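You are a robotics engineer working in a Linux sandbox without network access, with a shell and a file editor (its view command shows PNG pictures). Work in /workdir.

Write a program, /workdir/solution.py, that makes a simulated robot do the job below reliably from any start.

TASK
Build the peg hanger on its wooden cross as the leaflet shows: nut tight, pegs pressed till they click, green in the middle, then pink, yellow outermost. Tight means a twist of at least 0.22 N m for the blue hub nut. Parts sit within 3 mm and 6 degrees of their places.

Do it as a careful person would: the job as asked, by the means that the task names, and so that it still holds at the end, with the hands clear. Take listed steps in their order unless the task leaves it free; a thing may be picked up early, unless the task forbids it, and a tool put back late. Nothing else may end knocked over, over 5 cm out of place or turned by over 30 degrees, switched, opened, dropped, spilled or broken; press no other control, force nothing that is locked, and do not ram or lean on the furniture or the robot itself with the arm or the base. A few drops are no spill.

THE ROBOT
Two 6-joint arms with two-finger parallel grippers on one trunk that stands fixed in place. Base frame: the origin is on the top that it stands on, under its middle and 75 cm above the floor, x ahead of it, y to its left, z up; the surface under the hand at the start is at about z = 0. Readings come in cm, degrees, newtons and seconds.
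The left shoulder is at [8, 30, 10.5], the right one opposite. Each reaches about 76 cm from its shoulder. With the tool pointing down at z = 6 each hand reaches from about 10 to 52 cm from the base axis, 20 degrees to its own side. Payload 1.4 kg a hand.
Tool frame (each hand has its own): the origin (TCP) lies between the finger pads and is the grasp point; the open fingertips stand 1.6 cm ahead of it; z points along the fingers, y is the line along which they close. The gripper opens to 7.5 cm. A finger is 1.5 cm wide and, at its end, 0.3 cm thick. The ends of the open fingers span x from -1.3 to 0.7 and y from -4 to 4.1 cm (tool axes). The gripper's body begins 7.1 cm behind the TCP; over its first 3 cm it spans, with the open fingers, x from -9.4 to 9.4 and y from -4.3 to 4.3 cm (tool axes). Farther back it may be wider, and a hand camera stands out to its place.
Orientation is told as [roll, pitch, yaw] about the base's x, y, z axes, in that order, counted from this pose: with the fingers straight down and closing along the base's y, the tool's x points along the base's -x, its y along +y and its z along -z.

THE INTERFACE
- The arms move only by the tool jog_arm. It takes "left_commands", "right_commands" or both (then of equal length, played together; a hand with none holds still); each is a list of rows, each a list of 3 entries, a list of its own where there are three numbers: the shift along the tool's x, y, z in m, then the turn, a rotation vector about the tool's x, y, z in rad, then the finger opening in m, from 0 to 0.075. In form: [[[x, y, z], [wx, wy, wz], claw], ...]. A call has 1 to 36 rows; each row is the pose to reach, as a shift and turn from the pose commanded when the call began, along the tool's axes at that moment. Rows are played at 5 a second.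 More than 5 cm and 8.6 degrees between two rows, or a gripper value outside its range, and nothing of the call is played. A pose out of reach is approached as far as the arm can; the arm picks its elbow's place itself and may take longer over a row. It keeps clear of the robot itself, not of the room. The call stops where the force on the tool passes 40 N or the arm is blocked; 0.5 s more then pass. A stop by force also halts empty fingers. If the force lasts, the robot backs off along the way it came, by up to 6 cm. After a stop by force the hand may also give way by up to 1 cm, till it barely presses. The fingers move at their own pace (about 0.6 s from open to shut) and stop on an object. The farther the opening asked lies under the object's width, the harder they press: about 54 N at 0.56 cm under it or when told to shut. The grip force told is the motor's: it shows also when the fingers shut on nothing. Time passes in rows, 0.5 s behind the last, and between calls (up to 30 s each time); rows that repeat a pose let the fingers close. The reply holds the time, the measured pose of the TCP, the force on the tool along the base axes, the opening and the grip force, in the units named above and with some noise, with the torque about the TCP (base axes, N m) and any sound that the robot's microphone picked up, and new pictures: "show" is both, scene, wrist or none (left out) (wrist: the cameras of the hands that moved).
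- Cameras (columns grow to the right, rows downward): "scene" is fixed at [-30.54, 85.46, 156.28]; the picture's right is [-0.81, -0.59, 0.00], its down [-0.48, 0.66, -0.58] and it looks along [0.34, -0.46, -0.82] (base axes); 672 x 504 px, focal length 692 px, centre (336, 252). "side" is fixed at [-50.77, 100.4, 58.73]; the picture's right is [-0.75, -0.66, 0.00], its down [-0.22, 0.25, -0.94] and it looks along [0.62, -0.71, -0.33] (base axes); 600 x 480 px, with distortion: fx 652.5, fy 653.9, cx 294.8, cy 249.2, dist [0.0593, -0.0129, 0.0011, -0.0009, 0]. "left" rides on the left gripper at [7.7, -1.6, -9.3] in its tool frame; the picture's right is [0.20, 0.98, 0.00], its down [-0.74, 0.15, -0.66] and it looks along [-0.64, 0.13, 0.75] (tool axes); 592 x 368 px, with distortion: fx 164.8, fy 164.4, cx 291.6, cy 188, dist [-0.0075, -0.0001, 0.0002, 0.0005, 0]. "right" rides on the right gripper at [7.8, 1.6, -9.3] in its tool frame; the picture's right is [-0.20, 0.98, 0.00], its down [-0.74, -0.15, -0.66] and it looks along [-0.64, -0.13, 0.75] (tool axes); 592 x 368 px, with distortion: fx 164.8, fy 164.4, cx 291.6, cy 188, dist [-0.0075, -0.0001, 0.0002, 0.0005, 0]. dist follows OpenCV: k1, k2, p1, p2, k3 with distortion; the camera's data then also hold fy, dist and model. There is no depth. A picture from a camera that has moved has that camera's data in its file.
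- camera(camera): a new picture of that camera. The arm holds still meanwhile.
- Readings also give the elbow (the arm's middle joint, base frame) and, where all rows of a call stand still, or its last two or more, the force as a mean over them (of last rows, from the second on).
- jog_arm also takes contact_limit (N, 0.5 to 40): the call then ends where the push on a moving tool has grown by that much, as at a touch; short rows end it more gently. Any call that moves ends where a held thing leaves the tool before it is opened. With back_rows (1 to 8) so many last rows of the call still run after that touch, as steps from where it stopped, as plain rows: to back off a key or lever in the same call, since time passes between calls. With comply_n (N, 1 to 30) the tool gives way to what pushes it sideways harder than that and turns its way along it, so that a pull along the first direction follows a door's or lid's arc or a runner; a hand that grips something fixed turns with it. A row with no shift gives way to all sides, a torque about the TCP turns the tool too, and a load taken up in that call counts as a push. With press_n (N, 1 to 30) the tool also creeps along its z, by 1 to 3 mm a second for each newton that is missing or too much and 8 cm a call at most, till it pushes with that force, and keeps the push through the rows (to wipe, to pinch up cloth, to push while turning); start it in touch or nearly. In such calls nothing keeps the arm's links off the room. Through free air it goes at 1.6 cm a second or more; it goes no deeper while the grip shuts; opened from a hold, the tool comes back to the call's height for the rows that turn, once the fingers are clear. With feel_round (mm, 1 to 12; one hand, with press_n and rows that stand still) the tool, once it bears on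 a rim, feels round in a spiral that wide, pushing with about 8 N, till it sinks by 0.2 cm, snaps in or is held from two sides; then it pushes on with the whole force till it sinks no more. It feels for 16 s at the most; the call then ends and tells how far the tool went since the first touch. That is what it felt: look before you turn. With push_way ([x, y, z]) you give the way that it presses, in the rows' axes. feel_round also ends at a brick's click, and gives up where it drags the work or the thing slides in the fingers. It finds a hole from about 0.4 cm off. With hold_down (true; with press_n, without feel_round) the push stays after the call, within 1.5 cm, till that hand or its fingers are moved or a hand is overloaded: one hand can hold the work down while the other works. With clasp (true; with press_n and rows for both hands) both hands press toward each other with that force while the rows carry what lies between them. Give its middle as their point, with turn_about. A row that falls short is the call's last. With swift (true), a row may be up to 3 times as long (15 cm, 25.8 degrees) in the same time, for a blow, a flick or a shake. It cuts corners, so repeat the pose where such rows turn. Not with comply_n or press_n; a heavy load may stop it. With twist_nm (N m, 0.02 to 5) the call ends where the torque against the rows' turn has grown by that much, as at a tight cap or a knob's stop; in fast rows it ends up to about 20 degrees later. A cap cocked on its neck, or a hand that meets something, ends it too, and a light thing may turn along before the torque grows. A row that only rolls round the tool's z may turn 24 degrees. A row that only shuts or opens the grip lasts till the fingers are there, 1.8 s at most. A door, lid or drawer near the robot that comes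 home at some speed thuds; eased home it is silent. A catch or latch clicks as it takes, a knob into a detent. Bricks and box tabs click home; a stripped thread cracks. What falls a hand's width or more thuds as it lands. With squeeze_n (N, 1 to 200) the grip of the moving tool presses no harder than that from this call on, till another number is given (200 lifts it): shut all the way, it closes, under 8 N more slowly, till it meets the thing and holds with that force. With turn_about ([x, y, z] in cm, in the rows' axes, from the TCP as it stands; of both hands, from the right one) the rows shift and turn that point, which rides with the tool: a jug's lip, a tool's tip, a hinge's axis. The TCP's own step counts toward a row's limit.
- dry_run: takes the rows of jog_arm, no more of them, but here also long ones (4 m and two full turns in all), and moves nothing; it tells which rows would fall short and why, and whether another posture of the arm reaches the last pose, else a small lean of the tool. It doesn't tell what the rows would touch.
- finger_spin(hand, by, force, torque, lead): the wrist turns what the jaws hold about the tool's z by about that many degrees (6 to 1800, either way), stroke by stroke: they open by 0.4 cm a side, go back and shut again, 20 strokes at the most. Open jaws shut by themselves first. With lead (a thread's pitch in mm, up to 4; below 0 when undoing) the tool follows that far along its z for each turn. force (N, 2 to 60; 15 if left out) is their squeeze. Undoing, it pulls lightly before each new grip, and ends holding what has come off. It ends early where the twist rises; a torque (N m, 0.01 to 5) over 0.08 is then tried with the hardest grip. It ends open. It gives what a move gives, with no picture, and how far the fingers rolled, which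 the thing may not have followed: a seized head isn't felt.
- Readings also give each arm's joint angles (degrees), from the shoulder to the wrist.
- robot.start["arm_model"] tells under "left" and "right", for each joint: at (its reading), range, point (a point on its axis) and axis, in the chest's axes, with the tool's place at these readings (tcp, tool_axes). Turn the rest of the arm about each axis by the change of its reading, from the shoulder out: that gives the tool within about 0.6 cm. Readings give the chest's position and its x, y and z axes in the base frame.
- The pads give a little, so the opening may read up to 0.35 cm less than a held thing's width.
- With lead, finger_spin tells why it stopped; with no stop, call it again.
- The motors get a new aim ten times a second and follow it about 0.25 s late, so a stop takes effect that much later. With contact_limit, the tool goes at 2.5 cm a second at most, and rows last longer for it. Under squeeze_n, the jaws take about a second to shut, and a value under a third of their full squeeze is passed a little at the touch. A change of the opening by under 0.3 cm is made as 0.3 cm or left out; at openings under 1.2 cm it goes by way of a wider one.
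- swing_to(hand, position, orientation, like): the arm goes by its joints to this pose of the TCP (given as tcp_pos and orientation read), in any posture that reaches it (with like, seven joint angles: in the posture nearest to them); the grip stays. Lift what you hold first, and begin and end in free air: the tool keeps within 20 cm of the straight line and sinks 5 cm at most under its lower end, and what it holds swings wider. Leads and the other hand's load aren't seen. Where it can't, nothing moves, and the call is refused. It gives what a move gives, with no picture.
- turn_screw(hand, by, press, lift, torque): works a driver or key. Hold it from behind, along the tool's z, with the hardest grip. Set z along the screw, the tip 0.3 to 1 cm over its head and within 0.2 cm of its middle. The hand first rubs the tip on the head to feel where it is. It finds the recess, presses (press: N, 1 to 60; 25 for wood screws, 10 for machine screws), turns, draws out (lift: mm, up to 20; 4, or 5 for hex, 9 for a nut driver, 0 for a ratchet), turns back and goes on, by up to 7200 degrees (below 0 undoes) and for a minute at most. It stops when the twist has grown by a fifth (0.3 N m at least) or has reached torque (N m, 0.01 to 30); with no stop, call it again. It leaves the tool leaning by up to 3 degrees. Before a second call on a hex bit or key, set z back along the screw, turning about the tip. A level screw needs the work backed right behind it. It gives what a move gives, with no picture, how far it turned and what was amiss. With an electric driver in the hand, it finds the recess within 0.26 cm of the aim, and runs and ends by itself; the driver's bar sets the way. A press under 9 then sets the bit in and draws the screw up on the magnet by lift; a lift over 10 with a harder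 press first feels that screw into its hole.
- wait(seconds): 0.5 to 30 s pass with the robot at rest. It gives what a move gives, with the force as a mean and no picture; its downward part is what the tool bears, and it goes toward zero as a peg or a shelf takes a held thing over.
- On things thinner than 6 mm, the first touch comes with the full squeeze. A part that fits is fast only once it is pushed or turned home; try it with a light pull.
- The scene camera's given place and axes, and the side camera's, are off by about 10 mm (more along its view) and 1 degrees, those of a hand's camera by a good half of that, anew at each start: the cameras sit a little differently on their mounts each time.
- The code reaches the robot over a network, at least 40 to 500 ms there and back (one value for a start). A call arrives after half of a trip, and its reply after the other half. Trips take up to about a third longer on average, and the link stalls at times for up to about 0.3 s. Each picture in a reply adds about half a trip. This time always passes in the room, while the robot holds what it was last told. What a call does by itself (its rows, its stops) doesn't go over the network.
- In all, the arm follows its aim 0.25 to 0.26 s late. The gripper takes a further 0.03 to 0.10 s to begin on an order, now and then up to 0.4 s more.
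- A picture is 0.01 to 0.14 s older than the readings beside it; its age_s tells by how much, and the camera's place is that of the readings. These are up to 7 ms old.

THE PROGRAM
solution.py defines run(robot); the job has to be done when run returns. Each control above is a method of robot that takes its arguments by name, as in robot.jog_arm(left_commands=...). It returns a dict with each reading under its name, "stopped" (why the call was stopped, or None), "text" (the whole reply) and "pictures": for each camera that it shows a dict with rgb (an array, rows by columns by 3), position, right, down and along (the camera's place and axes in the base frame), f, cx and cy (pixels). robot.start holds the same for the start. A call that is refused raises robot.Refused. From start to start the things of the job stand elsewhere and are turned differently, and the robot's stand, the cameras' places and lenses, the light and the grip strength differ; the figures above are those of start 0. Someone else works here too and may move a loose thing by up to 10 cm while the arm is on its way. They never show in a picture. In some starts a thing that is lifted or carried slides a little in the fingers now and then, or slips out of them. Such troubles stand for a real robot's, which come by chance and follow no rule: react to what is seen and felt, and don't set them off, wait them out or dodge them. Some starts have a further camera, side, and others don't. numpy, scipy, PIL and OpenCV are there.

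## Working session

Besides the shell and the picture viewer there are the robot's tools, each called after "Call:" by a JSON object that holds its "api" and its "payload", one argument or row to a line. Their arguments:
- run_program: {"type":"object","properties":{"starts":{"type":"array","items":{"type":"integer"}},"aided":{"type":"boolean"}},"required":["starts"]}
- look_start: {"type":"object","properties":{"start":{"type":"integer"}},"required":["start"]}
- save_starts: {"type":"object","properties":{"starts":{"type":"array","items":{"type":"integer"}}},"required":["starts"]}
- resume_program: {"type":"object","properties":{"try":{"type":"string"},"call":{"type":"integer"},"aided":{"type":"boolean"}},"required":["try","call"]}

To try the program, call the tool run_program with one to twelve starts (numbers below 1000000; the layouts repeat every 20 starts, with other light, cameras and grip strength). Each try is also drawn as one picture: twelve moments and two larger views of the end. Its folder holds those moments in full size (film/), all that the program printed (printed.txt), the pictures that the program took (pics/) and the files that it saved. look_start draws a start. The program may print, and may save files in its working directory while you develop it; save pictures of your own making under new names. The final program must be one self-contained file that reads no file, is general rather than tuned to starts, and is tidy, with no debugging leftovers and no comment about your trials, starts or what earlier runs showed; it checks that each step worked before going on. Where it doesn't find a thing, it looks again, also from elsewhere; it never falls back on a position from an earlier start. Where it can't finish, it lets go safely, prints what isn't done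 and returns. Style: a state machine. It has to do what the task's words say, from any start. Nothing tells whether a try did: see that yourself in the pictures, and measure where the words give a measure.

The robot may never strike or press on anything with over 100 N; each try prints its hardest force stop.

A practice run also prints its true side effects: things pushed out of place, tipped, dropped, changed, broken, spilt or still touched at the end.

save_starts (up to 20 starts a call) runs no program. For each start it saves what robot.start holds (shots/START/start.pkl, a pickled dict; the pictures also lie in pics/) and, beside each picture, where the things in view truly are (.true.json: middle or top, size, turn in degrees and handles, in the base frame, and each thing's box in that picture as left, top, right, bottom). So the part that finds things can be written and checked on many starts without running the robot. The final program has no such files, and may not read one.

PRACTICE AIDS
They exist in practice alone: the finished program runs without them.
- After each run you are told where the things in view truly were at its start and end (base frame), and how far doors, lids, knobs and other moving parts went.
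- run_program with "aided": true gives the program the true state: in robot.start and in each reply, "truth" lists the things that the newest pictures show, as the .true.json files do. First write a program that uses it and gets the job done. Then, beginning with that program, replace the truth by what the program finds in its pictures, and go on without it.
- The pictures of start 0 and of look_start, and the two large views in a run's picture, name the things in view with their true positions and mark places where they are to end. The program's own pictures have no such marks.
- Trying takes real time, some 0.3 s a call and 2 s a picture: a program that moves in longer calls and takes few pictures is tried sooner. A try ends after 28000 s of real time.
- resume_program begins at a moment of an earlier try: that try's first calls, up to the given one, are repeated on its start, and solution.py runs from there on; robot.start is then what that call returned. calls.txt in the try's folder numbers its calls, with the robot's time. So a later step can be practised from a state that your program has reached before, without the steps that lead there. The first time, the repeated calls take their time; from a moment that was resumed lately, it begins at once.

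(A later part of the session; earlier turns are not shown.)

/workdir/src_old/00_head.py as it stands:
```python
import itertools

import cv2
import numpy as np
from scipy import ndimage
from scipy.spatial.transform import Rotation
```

```bash
cd /workdir; ls; ls src dev runs; wc -l src/*.py dev/*.py
```

```text
dev
pics
runs
shots
solution.py
src
src_old
start0
up.py
v
dev:
build.py
cal.pkl
cal.py
cal2.py
dv.py
e1.py
e2.py
e3.py
e4.py
e5.py
kin.py
lg.py
log.py
mock.py
par.py
par2.py
s1.py
st.pkl
t1.py
t10.py
t11.py
t12.py
t13.py
t2.py
t3.py
t4.py
t5.py
t6.py
t7.py
t8.py
t9.py
x0.py
x1.py
xlib.py

runs:
002_start0
003_start0
004_start0
005_start0
006_start0
007_start0
008_start0
008_start7
008_start9

src:
00_head.py
10_geom.py
15_models.py
20_kin.py
25_kinds.py
30_vision.py
35_find.py
40_hand.py
45_cell.py
50_plan.py
60_build.py
    14 src/00_head.py
   191 src/10_geom.py
    71 src/15_models.py
   122 src/20_kin.py
   132 src/25_kinds.py
   203 src/30_vision.py
   169 src/35_find.py
   284 src/40_hand.py
   109 src/45_cell.py
   100 src/50_plan.py
   427 src/60_build.py
     6 dev/build.py
    72 dev/cal.py
    69 dev/cal2.py
    38 dev/dv.py
    16 dev/e1.py
    22 dev/e2.py
    15 dev/e3.py
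    59 dev/e4.py
   101 dev/e5.py
    17 dev/kin.py
    18 dev/lg.py
    89 dev/log.py
    77 dev/mock.py
    62 dev/par.py
    27 dev/par2.py
     2 dev/s1.py
     7 dev/t1.py
    22 dev/t10.py
    17 dev/t11.py
    13 dev/t12.py
    21 dev/t13.py
    12 dev/t2.py
    24 dev/t3.py
    19 dev/t4.py
    17 dev/t5.py
    35 dev/t6.py
    19 dev/t7.py
    24 dev/t8.py
    17 dev/t9.py
    21 dev/x0.py
    30 dev/x1.py
    89 dev/xlib.py
  2899 total
```

```bash
cd /workdir; cat src/00_head.py src/10_geom.py src/15_models.py src/20_kin.py
```

```text
"""Builds the peg hanger on its wooden cross.

Both hand cameras locate themselves by the board in every picture; the parts are found by
their colours and measured by their outlines. One hand works while the other one watches.
"""
import enum
import functools
import itertools
from dataclasses import dataclass

import cv2
import numpy as np
from scipy import ndimage
from scipy.spatial.transform import Rotation
# ---------------------------------------------------------------------------
# Poses (4 x 4 matrices, centimetres)
# ---------------------------------------------------------------------------
EX, EY, EZ = np.eye(3)
TOOL_DOWN = np.diag([-1.0, 1.0, -1.0])


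def unit(v):
    return v / np.linalg.norm(v, axis=-1, keepdims=True)


def batches(rows, size):
    return (rows[k:k + size] for k in range(0, len(rows), size))


def rot(axis, degrees):
    return Rotation.from_rotvec(unit(np.asarray(axis, float)) * np.radians(degrees)).as_matrix()


def pose(position=(0, 0, 0), turn=None):
    out = np.eye(4)
    out[:3, 3] = position
    if turn is not None:
        out[:3, :3] = turn
    return out


def inverse(a):
    return pose(-a[:3, :3].T @ a[:3, 3], a[:3, :3].T)


def apply(a, points):
    return np.asarray(points, float) @ a[:3, :3].T + a[:3, 3]


def from_twist(x):
    return pose(x[:3], Rotation.from_rotvec(x[3:]).as_matrix())


def to_twist(a):
    return np.r_[a[:3, 3], Rotation.from_matrix(a[:3, :3]).as_rotvec()]


def turned(a, point, axis, degrees):
    """A pose turned about an axis through a point, both in the outer frame."""
    return pose(point, rot(axis, degrees)) @ pose(-np.asarray(point, float)) @ a


def shifted(a, shift):
    """One pose, or a stack of them, moved along the outer frame's axes."""
    return pose(shift) @ a


def gap(a, b):
    """Distance (cm) and angle (degrees) between two poses."""
    x = to_twist(inverse(a) @ b)
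    return np.linalg.norm(x[:3]), np.degrees(np.linalg.norm(x[3:]))


def angle(u, v):
    return np.degrees(np.arccos(np.clip(unit(u) @ unit(v), -1, 1)))


def heading(v):
    return np.degrees(np.arctan2(v[1], v[0]))


def wrap(degrees):
    return (degrees + 180) % 360 - 180


def spread(cm, degrees):
    """Information matrix of a pose that is known this well along and about its own axes."""
    return np.diag(1 / np.r_[np.ones(3) * cm, np.ones(3) * np.radians(degrees)] ** 2)


# ---------------------------------------------------------------------------
# Shapes: unions of convex solids
# ---------------------------------------------------------------------------
TABLE, MAT, WOOD, BLUE, WHITE, PINK, YELLOW, GREEN, DARK, OTHER = range(10)


def loft(lower, upper, colour, traced=True):
    """Convex solid between two polygons; only traced solids lend their outline to a fit."""
    return np.asarray(lower, float), np.asarray(upper, float), colour, traced


def prism(outline, z0, z1, colour, traced=True):
    outline = np.asarray(outline, float)
    one = np.ones((len(outline), 1))
    return loft(np.hstack([outline, z0 * one]), np.hstack([outline, z1 * one]), colour, traced)


def box(x0, x1, y0, y1, z0, z1, colour, traced=True):
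    return prism([(x0, y0), (x1, y0), (x1, y1), (x0, y1)], z0, z1, colour, traced)


def arc(x, y, radius, start=0, sweep=360, n=12):
    a = np.radians(start + np.linspace(0, sweep, n, endpoint=sweep < 360))
    return np.c_[x + radius * np.cos(a), y + radius * np.sin(a)]


def rounded(x0, x1, y0, y1, r):
    return np.vstack([arc(x1 - r, y1 - r, r, 0, 90, 4), arc(x0 + r, y1 - r, r, 90, 90, 4),
                      arc(x0 + r, y0 + r, r, 180, 90, 4), arc(x1 - r, y0 + r, r, 270, 90, 4)])


def cylinder(radius, z0, z1, colour, x=0, n=12, traced=True):
    return prism(arc(x, 0, radius, n=n), z0, z1, colour, traced)


def moved(solid, a):
    return (apply(a, solid[0]), apply(a, solid[1])) + solid[2:]


class Shape:
    """Convex solids as planes (for rays) and as points along their edges."""

    def __init__(self, solids, spacing=0.2):
        corners, normals, offsets, first, edges = [], [], [], [], []
        for index, (lower, upper, _, traced) in enumerate(solids):
            n, v, f = len(lower), len(corners), len(normals)
            middle = (lower.mean(0) + upper.mean(0)) / 2
            faces = np.concatenate([[lower[[0, n // 3, 2 * n // 3]], upper[[0, n // 3, 2 * n // 3]]],
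                                    np.stack([lower, np.roll(lower, -1, 0), upper], 1)])
            outward = unit(np.cross(faces[:, 1] - faces[:, 0], faces[:, 2] - faces[:, 0]))
            outward *= np.sign((outward * (faces[:, 0] - middle)).sum(1))[:, None]
            normals += list(outward)
            offsets += list((outward * faces[:, 0]).sum(1))
            corners += list(lower) + list(upper)
            first.append(f)
            for k in range(n if traced else 0):
                j, side = (k + 1) % n, f + 2 + k
                edges += [(v + k, v + j, f, side, index), (v + n + k, v + n + j, f + 1, side, index),
                          (v + j, v + n + j, side, f + 2 + j, index)]
        self.corners, self.normals, self.offsets = np.array(corners), np.array(normals), np.array(offsets)
        self.first = np.array(first)
        self.colours = np.array([s[2] for s in solids])
        self.middle = (self.corners.min(0) + self.corners.max(0)) / 2
        self.radius = np.linalg.norm(self.corners - self.middle, axis=1).max()
        edges = np.array(edges, int).reshape(-1, 5)
        span = self.corners[edges[:, 1]] - self.corners[edges[:, 0]]
        counts = np.maximum(1, np.round(np.linalg.norm(span, axis=1) / spacing)).astype(int)
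        self.edges = np.repeat(edges, counts, axis=0)
        self.share = np.concatenate([(np.arange(c) + 0.5) / c for c in counts] or [np.zeros(0)])
        span = np.repeat(span, counts, axis=0)
        self.points = self.corners[self.edges[:, 0]] + self.share[:, None] * span
        self.tangents = unit(span)

    def cast(self, origin, rays):
        """Distance along each unit ray to the first solid (inf for a miss), and that solid."""
        distance, solid = np.full(len(rays), np.inf), np.zeros(len(rays), int)
        to_middle = self.middle - origin
        along = rays @ to_middle
        near = np.flatnonzero(to_middle @ to_middle - np.maximum(along, 0) ** 2 < self.radius ** 2)
        for some in batches(near, 3000):
            slope = (rays[some] @ self.normals.T).astype(np.float32)
            slope[slope == 0] = 1e-9
            t = (self.offsets - self.normals @ origin).astype(np.float32) / slope
            enter = np.maximum.reduceat(np.where(slope < 0, t, -np.inf), self.first, axis=1)
            leave = np.minimum.reduceat(np.where(slope > 0, t, np.inf), self.first, axis=1)
            enter[(enter >= leave) | (enter <= 0)] = np.inf
            distance[some], solid[some] = enter.min(1), enter.argmin(1)
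        return distance, solid


def block(x0, x1, y0, y1, z0, z1, place=np.eye(4), corner=0):
    """A box to keep clear of: pose, half sizes and the radius of its upright corners."""
    middle = (x0 + x1) / 2, (y0 + y1) / 2, (z0 + z1) / 2
    return place @ pose(middle), (x1 - middle[0], y1 - middle[1], z1 - middle[2], corner)


def drum(radius, z0, z1, x=0):
    return block(x - radius, x + radius, -radius, radius, z0, z1, corner=radius)


class Obstacles:
    def __init__(self, blocks):
        back = np.array([inverse(place) for place, _ in blocks], np.float32)
        sizes = np.array([size for _, size in blocks], np.float32).T
        self.axes, self.shifts = back[:, :3, :3].transpose(1, 2, 0), back[:, :3, 3].T[:, None]
        self.corners = sizes[3]
        self.cores = (sizes[:3] - np.outer((1, 1, 0), self.corners)).astype(np.float32)[:, None]

    def distance(self, points):
        """Distance of each point from the nearest block; 0 inside one."""
        flat, out = points.reshape(-1, 3).astype(np.float32), []
        for some in batches(flat, 1000):
            x, y, z = np.maximum(np.abs(some @ self.axes + self.shifts) - self.cores, 0)
            out.append((np.maximum(np.sqrt(x * x + y * y) - self.corners, 0) ** 2 + z * z).min(1))
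        return np.sqrt(np.concatenate(out)).reshape(points.shape[:-1])
# ---------------------------------------------------------------------------
# The kit and its surroundings. The board's frame is the program's world:
# origin on the table under the hub, x toward the leaflet, z up.
# ---------------------------------------------------------------------------
MAT_TOP, HUB_TOP, BOLT_TOP, PIN_RADIUS, STUD = 0.8, 8.3, 10.6, 2.4, 0.9
BAR_WIDTH, BAR_TOP, ARM_STUDS = 1.2, 1.1, {PINK: 4.4, YELLOW: 9.4}
NUT_WIDTH, FLANGE_WIDTH, NUT_TOP, PITCH = 3.4, 5.8, 2.1, 0.2
PEG_THICKNESS, PEG_HEAD_WIDTH = 1.3, 1.55
QUARTERS = [pose(turn=rot(EZ, 90 * k)) for k in range(4)]
ON_EDGE = pose(turn=rot(EX, 90))

RACKS = [(x - 0.87, x + 0.87, -32.97, -17.03, MAT_TOP, 1.38) for x in (-7.5, -0.5, 6.5)]
RAILS = [(x - 0.36, x + 0.36, 16.04, 33.47, MAT_TOP, 1.7) for x in (0, 7)]
FIN, POST = (4.7, 12.77, -0.47, 0.47, MAT_TOP, 8.27), (3.2, 4.67, -1.16, 1.16, MAT_TOP, 7.8)
LUGS = [(3.5, 4.4, y, y + 0.3, HUB_TOP, 8.9) for y in (-1.05, 0.75)]
BOARD = Shape([prism(rounded(-13.09, 13.09, -35.6, 35.6, 1.0), 0.76, 0.77, MAT)]
              + [moved(box(*size, WOOD), q) for q in QUARTERS for size in (FIN, POST)]
              + [box(*size, WOOD) for size in RACKS + RAILS], 0.3)
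ROOM = Shape([box(-28, 38, -58, 48, -1, 0, TABLE, False), box(8, 38, -68.5, -37.2, 0, 11, OTHER, False),
              loft([(17, -24.7, 0), (36, -24.7, 0), (36, 17.7, 0), (17, 17.7, 0)],
                   [(34, -24.7, 29), (36, -24.7, 29), (36, 17.7, 29), (34, 17.7, 29)], OTHER, False)])
GROUND = [block(-60, 60, -90, 90, -5, 0), block(-13.5, 13.5, -36, 36, -1, MAT_TOP)]
FURNITURE = ([block(38, 60, -90, 90, 0, 90), block(8, 38, -68.5, -37.2, 0, 11), drum(4.7, 0, HUB_TOP),
              block(0, 15, -24.7, 17.7, 0, 33.6, pose((17, 0, 0), rot(EY, 30.4)))]
             + [block(*size, q) for q in QUARTERS for size in [FIN] + LUGS]
             + [block(*size) for size in RACKS + RAILS])

# An arm's frame lies under its eye, x along the bar; nut and peg stand on their origins.
HUB = Shape([cylinder(4.6, 7.93, 8.31, BLUE, n=36), cylinder(0.65, HUB_TOP, 10.58, BLUE, n=8)]
            + [moved(box(*size, BLUE, False), q) for q in QUARTERS for size in LUGS], 0.2)
ARM = Shape([cylinder(0.78, 0.04, 1.13, WHITE, n=16),
             prism(np.vstack([[(0, 0.58), (0, -0.58)], arc(9.75, 0, 0.58, -90, 180, 7)]), 0.04, 1.08, WHITE)]
            + [cylinder(0.29, 1.08, 1.97, WHITE, x, 8) for x in ARM_STUDS.values()], 0.12)
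NUT = Shape([cylinder(2.9, 0.04, 0.34, BLUE, n=28), cylinder(1.66, 0.34, 2.05, BLUE, n=20),
             cylinder(0.28, 2.05, 2.99, BLUE, n=8)], 0.15)
PEG_OUTLINES = [[(-0.34, 6.21), (-0.77, 4.82), (-0.63, 3.62), (0.63, 3.62), (0.77, 4.82), (0.34, 6.21)]] + [
    [(side * 0.63, 3.62), (side * 1.08, 1.34), (side * 0.85, 1.31), (0, 3.62)] for side in (1, -1)]
PEGS = {c: Shape([cylinder(0.6, 0.01, 1.27, c), box(-0.12, 0.12, -0.3, 0.3, 1.27, 3.3, c, False)]
                 + [moved(prism(outline, -0.63, 0.63, c), ON_EDGE) for outline in PEG_OUTLINES], 0.12)
        for c in (GREEN, PINK, YELLOW)}

# Cross-sections of a finger in the tool's frame: z, x from and to, y from and to beyond the pad.
FINGER = np.array([(1.6, -0.48, 0.7, 0, 0.2), (0.7, -1.38, 0.7, 0, 0.4), (-0.5, -2.31, 0.7, 0.02, 0.54),
                   (-3.0, -4.59, 0.75, 0.19, 1.45), (-5.0, -6.19, 0.8, 0.28, 2.27),
                   (-6.1, -7.0, 0.8, 0.35, 2.35)])
LINKS = [Shape([box(*size, OTHER, False)]) for size in (
    (-6, 6, -6, 6, -11, 4), (-4, 4, -5, 5, -4, 30), (-10, 4, -4.5, 4.5, -4, 28), (-4, 4, -4.5, 4.5, -4, 11))]


@functools.lru_cache(32)
def gripper_shape(width):
    solids = [box(-9, 0.8, -5.2, 5.2, -20, -5.9, DARK, False)]
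    for side in (1, -1):
        rings = [[(x, side * (width / 2 + y), z) for x, y in ((x0, y0), (x1, y0), (x1, y1), (x0, y1))]
                 for z, x0, x1, y0, y1 in FINGER]
        solids += [loft(rings[k], rings[k + 1], DARK, k < 4) for k in range(5)]
    return Shape(solids, 0.1)


@functools.lru_cache(32)
def gripper_balls(width):
    """Balls (x, y, z, radius in the tool's frame) that cover fingers, body and wrist."""
    balls = []
    for z in (1.5, 0.9, 0.2, -0.6, -1.5, -2.5, -3.7, -5.0):
        x0, x1, y0, y1 = (np.interp(-z, -FINGER[:, 0], FINGER[:, k]) for k in range(1, 5))
        r = (y1 - y0) / 2
        for x in np.linspace(x0 + r, x1 - r, 2 + int((x1 - x0) / (0.7 + 2 * r))):
            balls += [(x, side * (width / 2 + y0 + r), z, r) for side in (1, -1)]
    reach = max(3.4, width / 2 + 1.2)
    balls += [(x, y, -7.6, 1.9) for x in np.linspace(-7.8, -0.7, 4) for y in np.linspace(-reach, reach, 4)]
    return np.array(balls + [(-CRANK, 0, z, 3.8) for z in (-11.0, -14.0, -17.0)])
# ---------------------------------------------------------------------------
# Kinematics of one arm, in the frame of its shoulder's swing axis
# ---------------------------------------------------------------------------
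SHOULDER_OFFSET, UPPER_ARM, FOREARM, FOREARM_OFFSET = 2.0, 26.4, 24.5, 6.0
WRIST, HAND, CRANK = 7.39, 16.64, 4.41
JOINT_AXES = np.array([EZ, EY, EY, EY, -EX, EZ])
JOINT_SKEWS = [np.pad(np.cross(np.eye(3), axis), (0, 1)) for axis in JOINT_AXES]
JOINT_OFFSETS = np.array([(0, 0, 0), (SHOULDER_OFFSET, 0, 0), (0, 0, UPPER_ARM),
                          (-FOREARM_OFFSET, 0, FOREARM), (0, 0, WRIST), (0, 0, 0)])
JOINT_LOW = np.array([-140, -80, 14, -86, -80, -115])
JOINT_HIGH = np.array([140, 110, 160, 87, 80, 115])
JOINT_STIFFNESS = np.array([80, 80, 80, 10, 10, 10])  # N m per radian


def joints_for(tools):
    """Joint angles (degrees) of one tool pose or of a stack of them; NaN where out of reach."""
    x, z = tools[..., :3, 0], tools[..., :3, 2]
    wrist = tools[..., :3, 3] - HAND * z - CRANK * x
    swing = np.arctan2(wrist[..., 1], wrist[..., 0])
    out = np.stack([np.cos(swing), np.sin(swing), 0 * swing], -1)
    pitch = np.arctan2((z * out).sum(-1), z[..., 2]) % (2 * np.pi)
    r = np.hypot(wrist[..., 0], wrist[..., 1]) - SHOULDER_OFFSET - WRIST * np.sin(pitch)
    h = wrist[..., 2] - WRIST * np.cos(pitch)
    fore = np.hypot(FOREARM, FOREARM_OFFSET)
    cosine = (r * r + h * h - UPPER_ARM ** 2 - fore ** 2) / (2 * UPPER_ARM * fore)
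    bend = np.where(np.abs(cosine) < 1, np.arccos(np.clip(cosine, -1, 1)), np.nan)
    shoulder = np.arctan2(r, h) - np.arctan2(fore * np.sin(bend), UPPER_ARM + fore * np.cos(bend))
    elbow = bend + np.arctan2(FOREARM_OFFSET, FOREARM)
    sideways = np.arcsin(np.clip((z * np.cross(EZ, out)).sum(-1), -1, 1))
    zero = np.cos(pitch)[..., None] * out - np.sin(pitch)[..., None] * EZ
    roll = np.arctan2((x * np.cross(z, zero)).sum(-1), (x * zero).sum(-1))
    return np.degrees(np.stack([swing, shoulder, elbow, pitch - shoulder - elbow, sideways, roll], -1))


def leeway(joints):
    """Degrees that the tightest joint has left; negative where a pose is out of reach."""
    return np.nan_to_num(np.minimum(joints - JOINT_LOW, JOINT_HIGH - joints).min(-1), nan=-99)


def chain(joints):
    """Frames of the six joints and of the tool, for one set of angles or for a stack."""
    frame, frames = np.eye(4), []
    for k in range(6):
        a, skew = np.radians(joints[..., k, None, None]), JOINT_SKEWS[k]
        frame = frame @ (pose(JOINT_OFFSETS[k]) + np.sin(a) * skew + (1 - np.cos(a)) * (skew @ skew))
        frames.append(frame)
    return frames + [frame @ pose((CRANK, 0, HAND))]


def flex(joints, point):
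    """Degrees by which the joints have to be told farther, per newton, to push straight down.

    `point`, in the tool's frame, is where the push acts.
    """
    frames = chain(joints)
    at = frames[6][..., :3, :3] @ point + frames[6][..., :3, 3]
    levers = [(np.cross(EZ, at - f[..., :3, 3]) * (f[..., :3, :3] @ axis)).sum(-1) for f, axis in zip(frames, JOINT_AXES)]
    return np.degrees(np.stack(levers, -1) / 100 / JOINT_STIFFNESS)


def gravity_torques(joints):
    """About what each joint bears of the arm's own weight (N m)."""
    frames = chain(joints)
    at = np.stack([f[..., :3, 3] for f in frames], -2)
    weights = [(1, 0.12, (at[..., 1, :] + at[..., 2, :]) / 2), (2, 0.10, (at[..., 2, :] + at[..., 3, :]) / 2),
               (3, 0.085, at[..., 4, :]), (5, 0.07, at[..., 5, :] + 7 * frames[5][..., :3, 2])]
    return np.stack([sum(w * (np.cross(EZ, p - at[..., k, :]) * (frames[k][..., :3, :3] @ JOINT_AXES[k])).sum(-1)
                         for link, w, p in weights if link >= k) for k in range(6)], -1)


class Calibration:
    """Kalman filter for where the tool truly is, in the board's frame, at given joint readings.

    Its state: six joint offsets, six joint compliances, and small poses of base and tool.
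    """
    DOUBT = np.r_[[1.5, 1.5, 1.5, 2.0, 2.5, 2.0], [0.0, 0.2, 0.3, 1.0, 3.0, 0.0],
                  [3.0, 3.0, 0.2], np.radians([0.7, 0.9, 3.0]), [0.15] * 3, np.radians([0.4] * 3)]
    PLAY = np.r_[[0.07] * 3, np.radians([0.15, 0.15, 0.25])]

    def __init__(self, base, joints):
        """The readings are taken to be right within millimetres in position, but not in angle."""
        self.origin = base
        self.state, self.doubt = np.zeros(24), np.diag(self.DOUBT ** 2)
        slope = self._slope(joints)[:3]
        slope[:, 12:18] = 0
        gain = self.doubt @ slope.T @ np.linalg.inv(slope @ self.doubt @ slope.T + np.eye(3) * 0.5 ** 2)
        self.doubt = self.doubt - gain @ slope @ self.doubt

    def base(self, state=None):
        return self.origin @ from_twist((self.state if state is None else state)[12:18])

    def frames(self, joints, state=None):
        x = self.state if state is None else state
        frames = [self.base(x) @ f for f in chain(joints + x[:6] + x[6:12] * gravity_torques(joints))]
        return frames[:6] + [frames[6] @ from_twist(x[18:])]

    def tool(self, joints, state=None):
        return self.frames(joints, state)[6]

    def joints(self, tools):
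        """The joint readings at which the tool has these true poses."""
        joints = free = joints_for(inverse(self.base()) @ tools @ inverse(from_twist(self.state[18:]))) - self.state[:6]
        for _ in range(2):
            joints = free - self.state[6:12] * gravity_torques(np.nan_to_num(joints))
        return joints

    def _slope(self, joints):
        back = inverse(self.tool(joints))
        return np.array([to_twist(back @ self.tool(joints, self.state + d)) for d in np.eye(24) * 1e-4]).T * 1e4

    def info(self, joints):
        """How well the tool's pose is known at these readings, about its own axes."""
        slope = self._slope(joints)
        return np.linalg.inv(slope @ self.doubt @ slope.T + np.diag(self.PLAY ** 2))

    def learn(self, joints, seen, info):
        """Take in a fit of the tool's pose that had this filter's own forecast as its prior."""
        forecast = self.info(joints)
        gain = self.doubt @ self._slope(joints).T @ forecast
        self.state = self.state + gain @ to_twist(inverse(self.tool(joints)) @ seen)
        self.doubt = (self.doubt - gain @ (np.linalg.inv(forecast) - np.linalg.inv(info)) @ gain.T
                      + np.diag((0.004 * self.DOUBT) ** 2))
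```

```bash
cd /workdir; cat src/25_kinds.py src/30_vision.py
```

```text
# ---------------------------------------------------------------------------
# Kinds of parts: how they look, how they can be held, and where they belong
# ---------------------------------------------------------------------------
DEEP, SHALLOW, TIPS = (-0.4, 0, 0.4), (-0.05, 0, 1.15), (0.1, 0, 1.45)


def pinch(point, yaw, tilt, pad):
    """Tool pose, tilted about its closing axis, that has its own point `pad` at `point`."""
    return pose(point, rot(EZ, yaw) @ rot(EY, tilt) @ TOOL_DOWN) @ pose(-np.array(pad, float))


@dataclass(eq=False)
class Kind:
    """What the program knows of one kind of part. Everything is given in the part's frame."""
    name: str
    colour: int
    shape: Shape
    hull: list          # blocks that cover it
    balls: list = ()    # the same as balls, for when it is carried
    core: list = ()     # points that show its colour from every side
    rests: list = ()    # turns in which it tends to lie, the upright one first
    likes: list = ()    # moves after which it covers much the same pixels
    topples: list = ()  # (cost, turn) in which it may be let go on the mat to come upright
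    pinches: list = ()  # (cost, point, turn of the closing axis from y, pad, width, good for seating)
    yaws: list = (0,)   # turns about its z after which it is the same
    entry: float = STUD  # how far above its seat it meets the pin, bolt or stud
    force: float = 0    # with which it is pressed home (N)

    def grasps(self):
        """Costs, tool poses, widths and fitness for seating of all grasps with room for the fingers."""
        found, hull = [], Obstacles(self.hull)
        for cost, point, axis, pad, width, proper in self.pinches:
            tools = np.array([pose(point, axis) @ pinch((0, 0, 0), yaw, tilt, pad)
                              for yaw in (0, 180) for tilt in range(-180, 180, 4)])
            balls = gripper_balls(width + 0.2)
            centres = balls[:, :3] @ tools[:, :3, :3].transpose(0, 2, 1) + tools[:, None, :3, 3]
            tools = tools[(hull.distance(centres) > balls[:, 3] + 0.08).all(1)]
            found += [(cost, tool, width, proper) for yaw in self.yaws if yaw < 180
                      for tool in pose(turn=rot(EZ, yaw)) @ tools]
        return [np.array(column) for column in zip(*found)]


HUB_KIND = Kind('hub', BLUE, HUB, [drum(0.7, HUB_TOP, BOLT_TOP)])
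ARM_KIND = Kind(
    'white arm', WHITE, ARM,
    hull=[drum(0.8, 0, BAR_TOP), block(0, 10.35, -0.6, 0.6, 0, BAR_TOP)]
    + [drum(0.3, BAR_TOP, BAR_TOP + STUD, x) for x in ARM_STUDS.values()],
    balls=[(x, 0, 0.8, 0.9) for x in np.linspace(0, 9.7, 9)],
    core=[(x, 0, 0.55) for x in np.linspace(0.6, 10, 14)] + [(-0.55, 0, 0.55), (0, 0.5, 0.55), (0, -0.5, 0.55)],
    rests=[rot(EX, roll) for roll in (0, 90, -90)],
    likes=[turned(turned(pose(), (0, 0, 0.55), EX, roll), (4.75, 0, 0), EZ, yaw)
           for yaw in (0, 180) for roll in (0, 90, -90, 180)],
    topples=[(cost, rot(EX, side * roll)) for side in (1, -1)
             for cost, roll in ((0, 0), (2, 20), (3, 30), (4, 36), (30, 110), (30, 124))],
    pinches=[(abs(x - 3.4) / 2 + extra, (x, 0, 0.6), np.eye(3), pad, BAR_WIDTH, True)
             for x in (3.4, 4.6, 6.0, 7.4) for extra, pad in ((0, SHALLOW), (0.8, TIPS))]
    + [(abs(x - 6.4) / 4 + extra, (x, 0, BAR_TOP / 2), rot(EX, 90), pad, BAR_TOP, False)
       for x in (2.4, 6.4, 7.2) for extra, pad in ((1, SHALLOW), (1.8, TIPS))],
    force=8)
NUT_KIND = Kind(
    'blue nut', BLUE, NUT,
    hull=[drum(2.9, 0, 0.35), drum(1.7, 0.35, NUT_TOP), drum(0.3, NUT_TOP, NUT_TOP + STUD)],
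    balls=[(x, y, 0.3, 0.6) for x, y in arc(0, 0, 2.4)] + [(0, 0, 1.5, 1.8)],
    core=[(x, y, z) for r, z, n in ((2.6, 0.17, 14), (1.4, 1.8, 8)) for x, y in arc(0, 0, r, n=n)],
    rests=[rot(EX, tilt) for tilt in (0, 125, 146)],
    likes=[turned(pose(), (0, 0, 0.6), EX, roll) for roll in (0, 180)],
    topples=[(0, np.eye(3))] + [(tilt / 10, rot((x, y, 0), tilt)) for tilt in (25, 40, 55) for x, y in arc(0, 0, 1)],
    pinches=[(0, (0, 0, 1.25), np.eye(3), SHALLOW, NUT_WIDTH, True),
             (0.8, (0, 0, 1.45), np.eye(3), SHALLOW, NUT_WIDTH, True),
             (2, (0, 0, 0.17), np.eye(3), SHALLOW, FLANGE_WIDTH, False)],
    yaws=range(0, 360, 20), entry=0.1, force=3)
PEG_KINDS = {colour: Kind(
    name, colour, PEGS[colour],
    hull=[drum(0.6, 0, 1.3)] + [block(-x, x, -0.65, 0.65, z0, z1) for x, z0, z1 in (
        (1.08, 1.3, 2.3), (0.9, 2.3, 3), (0.77, 3, 5.4), (0.6, 5.4, 6.2))],
    balls=[(0, 0, z, 0.9) for z in np.linspace(0.7, 5.5, 6)],
    core=[(0, 0, z) for z in (0.3, 0.9, 3.3, 3.9, 5.4, 5.9)]
    + [(side * x, 0, z) for side in (1, -1) for x, z in ((0.85, 1.7), (0.55, 2.6), (0.55, 4.7))],
    rests=[np.eye(3), rot(EX, 90), rot(EY, 95)],
    likes=[turned(pose(turn=rot(EZ, yaw)), (0, 0, 3.1), EY, flip) for yaw in (0, 45, 90, 135) for flip in (0, 180)],
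    topples=[(0, np.eye(3))],
    pinches=[(abs(z - 3.8) / 2 + extra, (0, 0, z), np.eye(3), pad, PEG_THICKNESS, True)
             for z in (3.8, 4.5, 5.2, 5.7) for extra, pad in ((0, DEEP), (1.5, SHALLOW), (2.5, TIPS))]
    + [(extra, (0, 0, z), rot(EZ, 90), pad, PEG_HEAD_WIDTH, False)
       for z in (4.2, 4.8) for extra, pad in ((2, SHALLOW), (2.5, TIPS))],
    yaws=(0, 180), force=22) for colour, name in ((GREEN, 'green peg'), (PINK, 'pink peg'), (YELLOW, 'yellow peg'))}


@dataclass(eq=False)
class Part:
    kind: Kind
    place: np.ndarray


@dataclass(eq=False)
class Seat:
    """Where a part belongs, as a pose on the part that sits on the parent seat."""
    kind: Kind
    parent: 'Seat'
    local: np.ndarray
    part: Part = None
    failures: int = 0

    def place(self):
        return self.parent.part.place @ self.local


def leaflet(hub):
    """The seats in the leaflet's order: arms, nut, green peg, pink pegs, yellow pegs."""
    arms = [Seat(ARM_KIND, hub, QUARTERS[k] @ pose((PIN_RADIUS, 0, HUB_TOP))) for k in (0, 1, 3, 2)]
    nut = Seat(NUT_KIND, hub, pose((0, 0, BOLT_TOP - NUT_KIND.entry)))
    green = Seat(PEG_KINDS[GREEN], nut, pose((0, 0, NUT_TOP), rot(EZ, 90)))
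    return arms + [nut, green] + [Seat(PEG_KINDS[colour], arm, pose((ARM_STUDS[colour], 0, BAR_TOP)))
                                  for colour in (PINK, YELLOW) for arm in arms]


def nearest_alike(kind, place, known):
    """`place` with that one of the part's like yaws which is nearest to a known pose."""
    return min((place @ pose(turn=rot(EZ, yaw)) for yaw in kind.yaws), key=lambda like: gap(like, known)[1])


def sits(place, seat):
    """Whether a part at this pose is down on its seat."""
    off = inverse(seat.place()) @ nearest_alike(seat.kind, place, seat.place())
    turn = angle(off[:3, 2], EZ) if seat.kind is NUT_KIND else gap(off, pose())[1]
    return np.linalg.norm(off[:3, 3]) < 0.3 and turn < 6 and angle(off[:3, 2], EZ) < (2.5 if seat.kind is ARM_KIND else 6)


def headroom(part, tool):
    """How far the tool has to rise for its finger tips to be above a part."""
    return apply(part.place, part.kind.shape.corners)[:, 2].max() - apply(tool, [(0.7, 0, 1.6), (-0.5, 0, 1.6)])[:, 2].min()
# ---------------------------------------------------------------------------
# Vision: outlines of known shapes are matched to colour edges
# ---------------------------------------------------------------------------
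# Per colour: mean and deviation of log(R/G), log(B/G) and log brightness.
COLOUR_MEAN = np.array([
    [0.23, -0.39, 4.72], [-0.06, 0.03, 4.38], [0.41, -0.46, 4.18], [-0.62, 0.50, 4.40],
    [0.04, -0.07, 5.00], [0.73, 0.21, 4.50], [0.26, -1.55, 4.45], [-0.72, -0.72, 4.05],
    [0.08, -0.10, 3.80]])
COLOUR_DEV = np.array([
    [0.05, 0.07, 0.30], [0.05, 0.05, 0.30], [0.08, 0.14, 0.50], [0.22, 0.12, 0.45],
    [0.04, 0.05, 0.38], [0.18, 0.14, 0.40], [0.08, 0.42, 0.40], [0.22, 0.22, 0.35],
    [0.06, 0.07, 0.33]])


def tint(rgb):
    log = np.log(rgb + 6.0)
    return np.stack([log[..., 0] - log[..., 1], log[..., 2] - log[..., 1],
                     np.log(rgb.mean(-1) + 6.0)], -1)


def sample(image, pixels):
    flat = pixels.reshape(-1, pixels.shape[-2], 2).astype(np.float32)
    out = cv2.remap(image, flat[..., 0], flat[..., 1], cv2.INTER_LINEAR, borderMode=cv2.BORDER_REPLICATE)
    return out.reshape(pixels.shape[:-1] + image.shape[2:])


def trace(bodies, origin, rays):
    """Distance, colour and index of the body, a (shape, pose), that each ray meets first."""
    depth = np.full(len(rays), np.inf)
    colour, owner = np.full(len(rays), OTHER), np.full(len(rays), -1)
    for index, (shape, place) in enumerate(bodies):
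        distance, solid = shape.cast(apply(inverse(place), origin), rays @ place[:3, :3])
        nearer = distance < depth
        depth[nearer], colour[nearer], owner[nearer] = distance[nearer], shape.colours[solid[nearer]], index
    return depth, colour, owner


class Picture:
    """An undistorted picture. `pose` is the camera's, in whatever frame the bodies are given."""

    def __init__(self, data, balance=None):
        self.focal = np.array([data['f'], data.get('fy', data['f'])])
        self.centre = np.array([data['cx'], data['cy']])
        rgb = np.asarray(data['rgb'], np.float32)
        self.size = np.array(rgb.shape[1::-1])
        if data.get('dist') is not None:
            k = np.array([[self.focal[0], 0, self.centre[0]], [0, self.focal[1], self.centre[1]], [0, 0, 1]])
            maps = cv2.initUndistortRectifyMap(k, np.asarray(data['dist'], float), None, k,
                                               rgb.shape[1::-1], cv2.CV_32FC1)
            rgb = cv2.remap(rgb, *maps, cv2.INTER_CUBIC, borderMode=cv2.BORDER_REPLICATE).clip(0, 255)
        self.rgb = rgb
        axes = np.array([data['right'], data['down'], data['along']]).T
        self.told = pose(data['position'], Rotation.from_matrix(axes).as_matrix())
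        self.pose, self.located, self.hands = self.told, False, []
        self.balance = np.zeros(3) if balance is None else balance

    def project(self, seen):
        """Pixels of points that are given in the camera's frame."""
        return seen[..., :2] / np.maximum(seen[..., 2:], 1e-3) * self.focal + self.centre

    def pixels(self, points):
        return self.project(apply(inverse(self.pose), points))

    def rays(self, pixels):
        flat = (pixels - self.centre) / self.focal
        return unit(np.concatenate([flat, np.ones_like(flat[..., :1])], -1)) @ self.pose[:3, :3].T

    def inside(self, pixels, margin=0):
        return ((pixels >= margin) & (pixels <= self.size - 1 - margin)).all(-1)

    def on_level(self, pixels, height):
        """Where the rays through these pixels meet a level plane."""
        rays, origin = self.rays(pixels), self.pose[:3, 3]
        return origin + rays * ((height - origin[2]) / np.minimum(rays[..., 2:], -1e-3))

    def chances(self, rgb):
        """Chance of each colour class (the last: none of them) for these RGB values."""
        z = (tint(rgb)[..., None, :] - self.balance - COLOUR_MEAN) / COLOUR_DEV
        like = (1 + (z * z).sum(-1) / 8) ** -5.5 / COLOUR_DEV.prod(1) ** 0.5
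        like = np.concatenate([like, np.full_like(like[..., :1], 0.02)], -1)
        return like / like.sum(-1, keepdims=True)

    def chance_map(self, step=1):
        """The same for every `step`-th pixel of the slightly smoothed picture."""
        rgb = cv2.GaussianBlur(self.rgb, None, 0.4 + 0.3 * step)[::step, ::step]
        return np.concatenate([self.chances(rows).astype(np.float32) for rows in np.array_split(rgb, 16)])

    def render(self, bodies, pixels):
        return trace(bodies, self.pose[:3, 3], self.rays(pixels))

    def marks(self, bodies, step):
        """A grid of pixels with the point, colour and body that the model shows at each."""
        pixels = np.stack(np.meshgrid(*(np.arange(step / 2, n, step) for n in self.size)), -1).reshape(-1, 2)
        depth, colour, owner = self.render(bodies, pixels)
        hit = owner >= 0
        return pixels[hit], self.pose[:3, 3] + self.rays(pixels[hit]) * depth[hit, None], colour[hit], owner[hit]

    def rebalance(self, bodies):
        """Take the colour cast and exposure from where mat and table should show."""
        pixels, _, colour, _ = self.marks(bodies, 12)
        off = tint(sample(self.rgb, pixels)) - COLOUR_MEAN[np.minimum(colour, DARK)]
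        casts = [np.median(off[colour == c], 0) for c in (MAT, TABLE) if (colour == c).sum() > 25]
        if casts:
            self.balance = np.clip(np.mean(casts, 0), (-0.15, -0.2, -0.6), (0.15, 0.2, 0.6))

    def outline(self, bodies, index, spacing):
        """Visible outline of one body: edge point numbers, pixels, outward normals, both colours."""
        shape, place = bodies[index]
        to_camera = inverse(self.pose) @ place
        facing = shape.normals @ inverse(to_camera)[:3, 3] > shape.offsets
        ids = np.flatnonzero(facing[shape.edges[:, 2]] != facing[shape.edges[:, 3]])
        seen = apply(to_camera, shape.points[ids])
        pixels = self.project(seen)
        keep = np.flatnonzero((seen[:, 2] > 1.5) & self.inside(pixels, 4))
        cells = np.c_[pixels[keep] // spacing, shape.edges[ids[keep], 4]].astype(int) @ [1, 1000, 1000000]
        keep = keep[np.unique(cells, return_index=True)[1]]
        ids, seen, pixels = ids[keep], seen[keep], pixels[keep]
        along = self.project(seen + 0.01 * shape.tangents[ids] @ to_camera[:3, :3].T) - pixels
        normals = unit(np.c_[along[:, 1], -along[:, 0]] + 1e-12)
        behind = np.where(facing[shape.edges[ids, 2]], shape.edges[ids, 3], shape.edges[ids, 2])
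        front = shape.edges[ids, 2] + shape.edges[ids, 3] - behind
        outward = (shape.normals[front] + shape.normals[behind]) @ to_camera[:3, :3].T
        grazing = unit(np.cross(seen, shape.tangents[ids] @ to_camera[:3, :3].T))
        grazing *= np.sign((grazing * outward).sum(1))[:, None]
        normals *= np.sign(((self.project(seen + 0.01 * grazing) - pixels) * normals).sum(1))[:, None]
        probes = pixels[:, None] + np.array([-2.0, -0.4, 0.4, 2.2])[:, None] * normals[:, None]
        depth, colour, owner = (a.reshape(-1, 4) for a in self.render(bodies, probes.reshape(-1, 2)))
        range_ = np.linalg.norm(seen, axis=1)
        own = shape.colours[shape.edges[ids, 4]]
        keep = ((owner[:, 1] == index) & (colour[:, 0] == own) & (colour[:, 1] == own)
                & (colour[:, 2] != own) & (colour[:, 3] == colour[:, 2]) & (depth[:, 2] > range_ - 0.6)
                & (depth[:, 1] > range_ - 2.0))
        return ids[keep], pixels[keep], normals[keep], own[keep], colour[keep, 2]

    def match(self, bodies, index, reach, spacing=4):
        """Seek each outline point's edge within `reach` pixels. Weight 0 marks a miss."""
        ids, pixels, normals, inner, outer = self.outline(bodies, index, spacing)
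        count = len(ids)
        if not count:
            return ids, pixels, normals, np.zeros(0)
        half = int(np.ceil(reach * 2))
        steps = np.arange(-half - 5, half + 6) / 2
        line = pixels[:, None] + steps[:, None] * normals[:, None]
        side = normals[:, None, ::-1] * [1, -1]
        rgb = sum(sample(self.rgb, line + k * side) for k in (-1, 0, 1)) / 3
        rgb = ndimage.uniform_filter1d(rgb, 3, axis=1, mode='nearest'), rgb
        chance, rows = self.chances(rgb[0]), np.arange(count)
        is_inner = chance[rows, :, inner]
        is_outer = np.where((outer == OTHER)[:, None], 1 - is_inner, chance[rows, :, outer])
        before, after = slice(1, -9), slice(9, -1)
        score = (np.maximum(is_inner[:, before] - is_inner[:, after], 0)
                 * (0.25 + 0.75 * np.maximum(is_outer[:, after] - is_outer[:, before], 0)))
        jump = np.linalg.norm(rgb[0][:, 7:-3] - rgb[0][:, 3:-7], axis=2)
        best = (score * np.sqrt(jump) * (1 - 0.4 * (steps[5:-5] / max(reach, 3)) ** 2)).argmax(1)
        window = rgb[1][rows[:, None], best[:, None] + np.arange(11)]
        contrast = np.linalg.norm(window[:, :2].mean(1) - window[:, -2:].mean(1), axis=1)
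        light = (window + 12) ** 1.4
        a, b = light[:, :2].mean(1, keepdims=True), light[:, -2:].mean(1, keepdims=True)
        cover = ((light[:, 2:9] - b) * (a - b)).sum(2) / (((a - b) ** 2).sum(2) + 1)
        offset = steps[5 + best] + 0.5 * cover.clip(-0.15, 1.15).sum(1) - 1.75
        weight = np.where(score[rows, best] > 0.12, np.minimum(score[rows, best] * 2, 1), 0)
        return ids, pixels + offset[:, None] * normals, normals, weight * np.minimum(contrast / 20, 1)


class Fit:
    """Pose of a rigid group of bodies that best explains the pictures.

    views: (picture, the other bodies in it). The prior is `place`, known as well as `info`
    says about the axes of `frame`. The first `traced` bodies of the group are matched.
    """

    def __init__(self, views, group, place, info, frame=None, reaches=(8, 4, 2.5), traced=1,
                 spacing=3, start=None):
        frame = place if frame is None else frame
        rest = inverse(frame) @ place
        x = np.zeros(6) if start is None else to_twist(inverse(frame) @ start @ inverse(rest))
        for reach in reaches:
            now, found = frame @ from_twist(x) @ rest, []
            for picture, others in views:
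                bodies = [(shape, now @ local) for shape, local in group] + others
                parts = [picture.match(bodies, k, reach, spacing) for k in range(traced)]
                points = np.vstack([apply(rest @ group[k][1], group[k][0].points[part[0]])
                                    for k, part in enumerate(parts)])
                found.append((picture, points, *(np.concatenate([p[j] for p in parts]) for j in (1, 2, 3))))
            for scale in np.geomspace(max(reach / 2, 0.7), max(reach / 8, 0.45), 5):
                miss, slope, weight = (np.concatenate(a) for a in zip(*(self._misses(frame, x, *f) for f in found)))
                trust = weight / (1 + (miss / scale) ** 2) ** 1.5 / max(scale, 0.8) ** 2
                self.info = info + slope.T @ (slope * trust[:, None])
                x = x - np.linalg.solve(self.info, slope.T @ (trust * miss) + info @ x)
        self.place, self.twist = frame @ from_twist(x) @ rest, x
        self.hits = int(((weight > 0.1) & (np.abs(miss) < 1.0)).sum())
        self.count, self.support = len(miss), self.hits / max(len(miss), 1)
        self.score = ((weight > 0.1) * np.exp(-(miss / 0.5) ** 2) - 0.3).sum()
        self.surprise = np.sqrt(x @ info @ x)

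    @staticmethod
    def _misses(frame, x, picture, points, pixels, normals, weight):
        to_camera = inverse(picture.pose) @ frame
        turned = points @ from_twist(x)[:3, :3].T
        seen = apply(to_camera, turned + x[:3])
        scaled = normals * picture.focal / seen[:, 2:]
        pull = np.c_[scaled, -(scaled * seen[:, :2]).sum(1) / seen[:, 2]] @ to_camera[:3, :3]
        return ((picture.project(seen) - pixels) * normals).sum(1), np.hstack([pull, np.cross(turned, pull)]), weight
```

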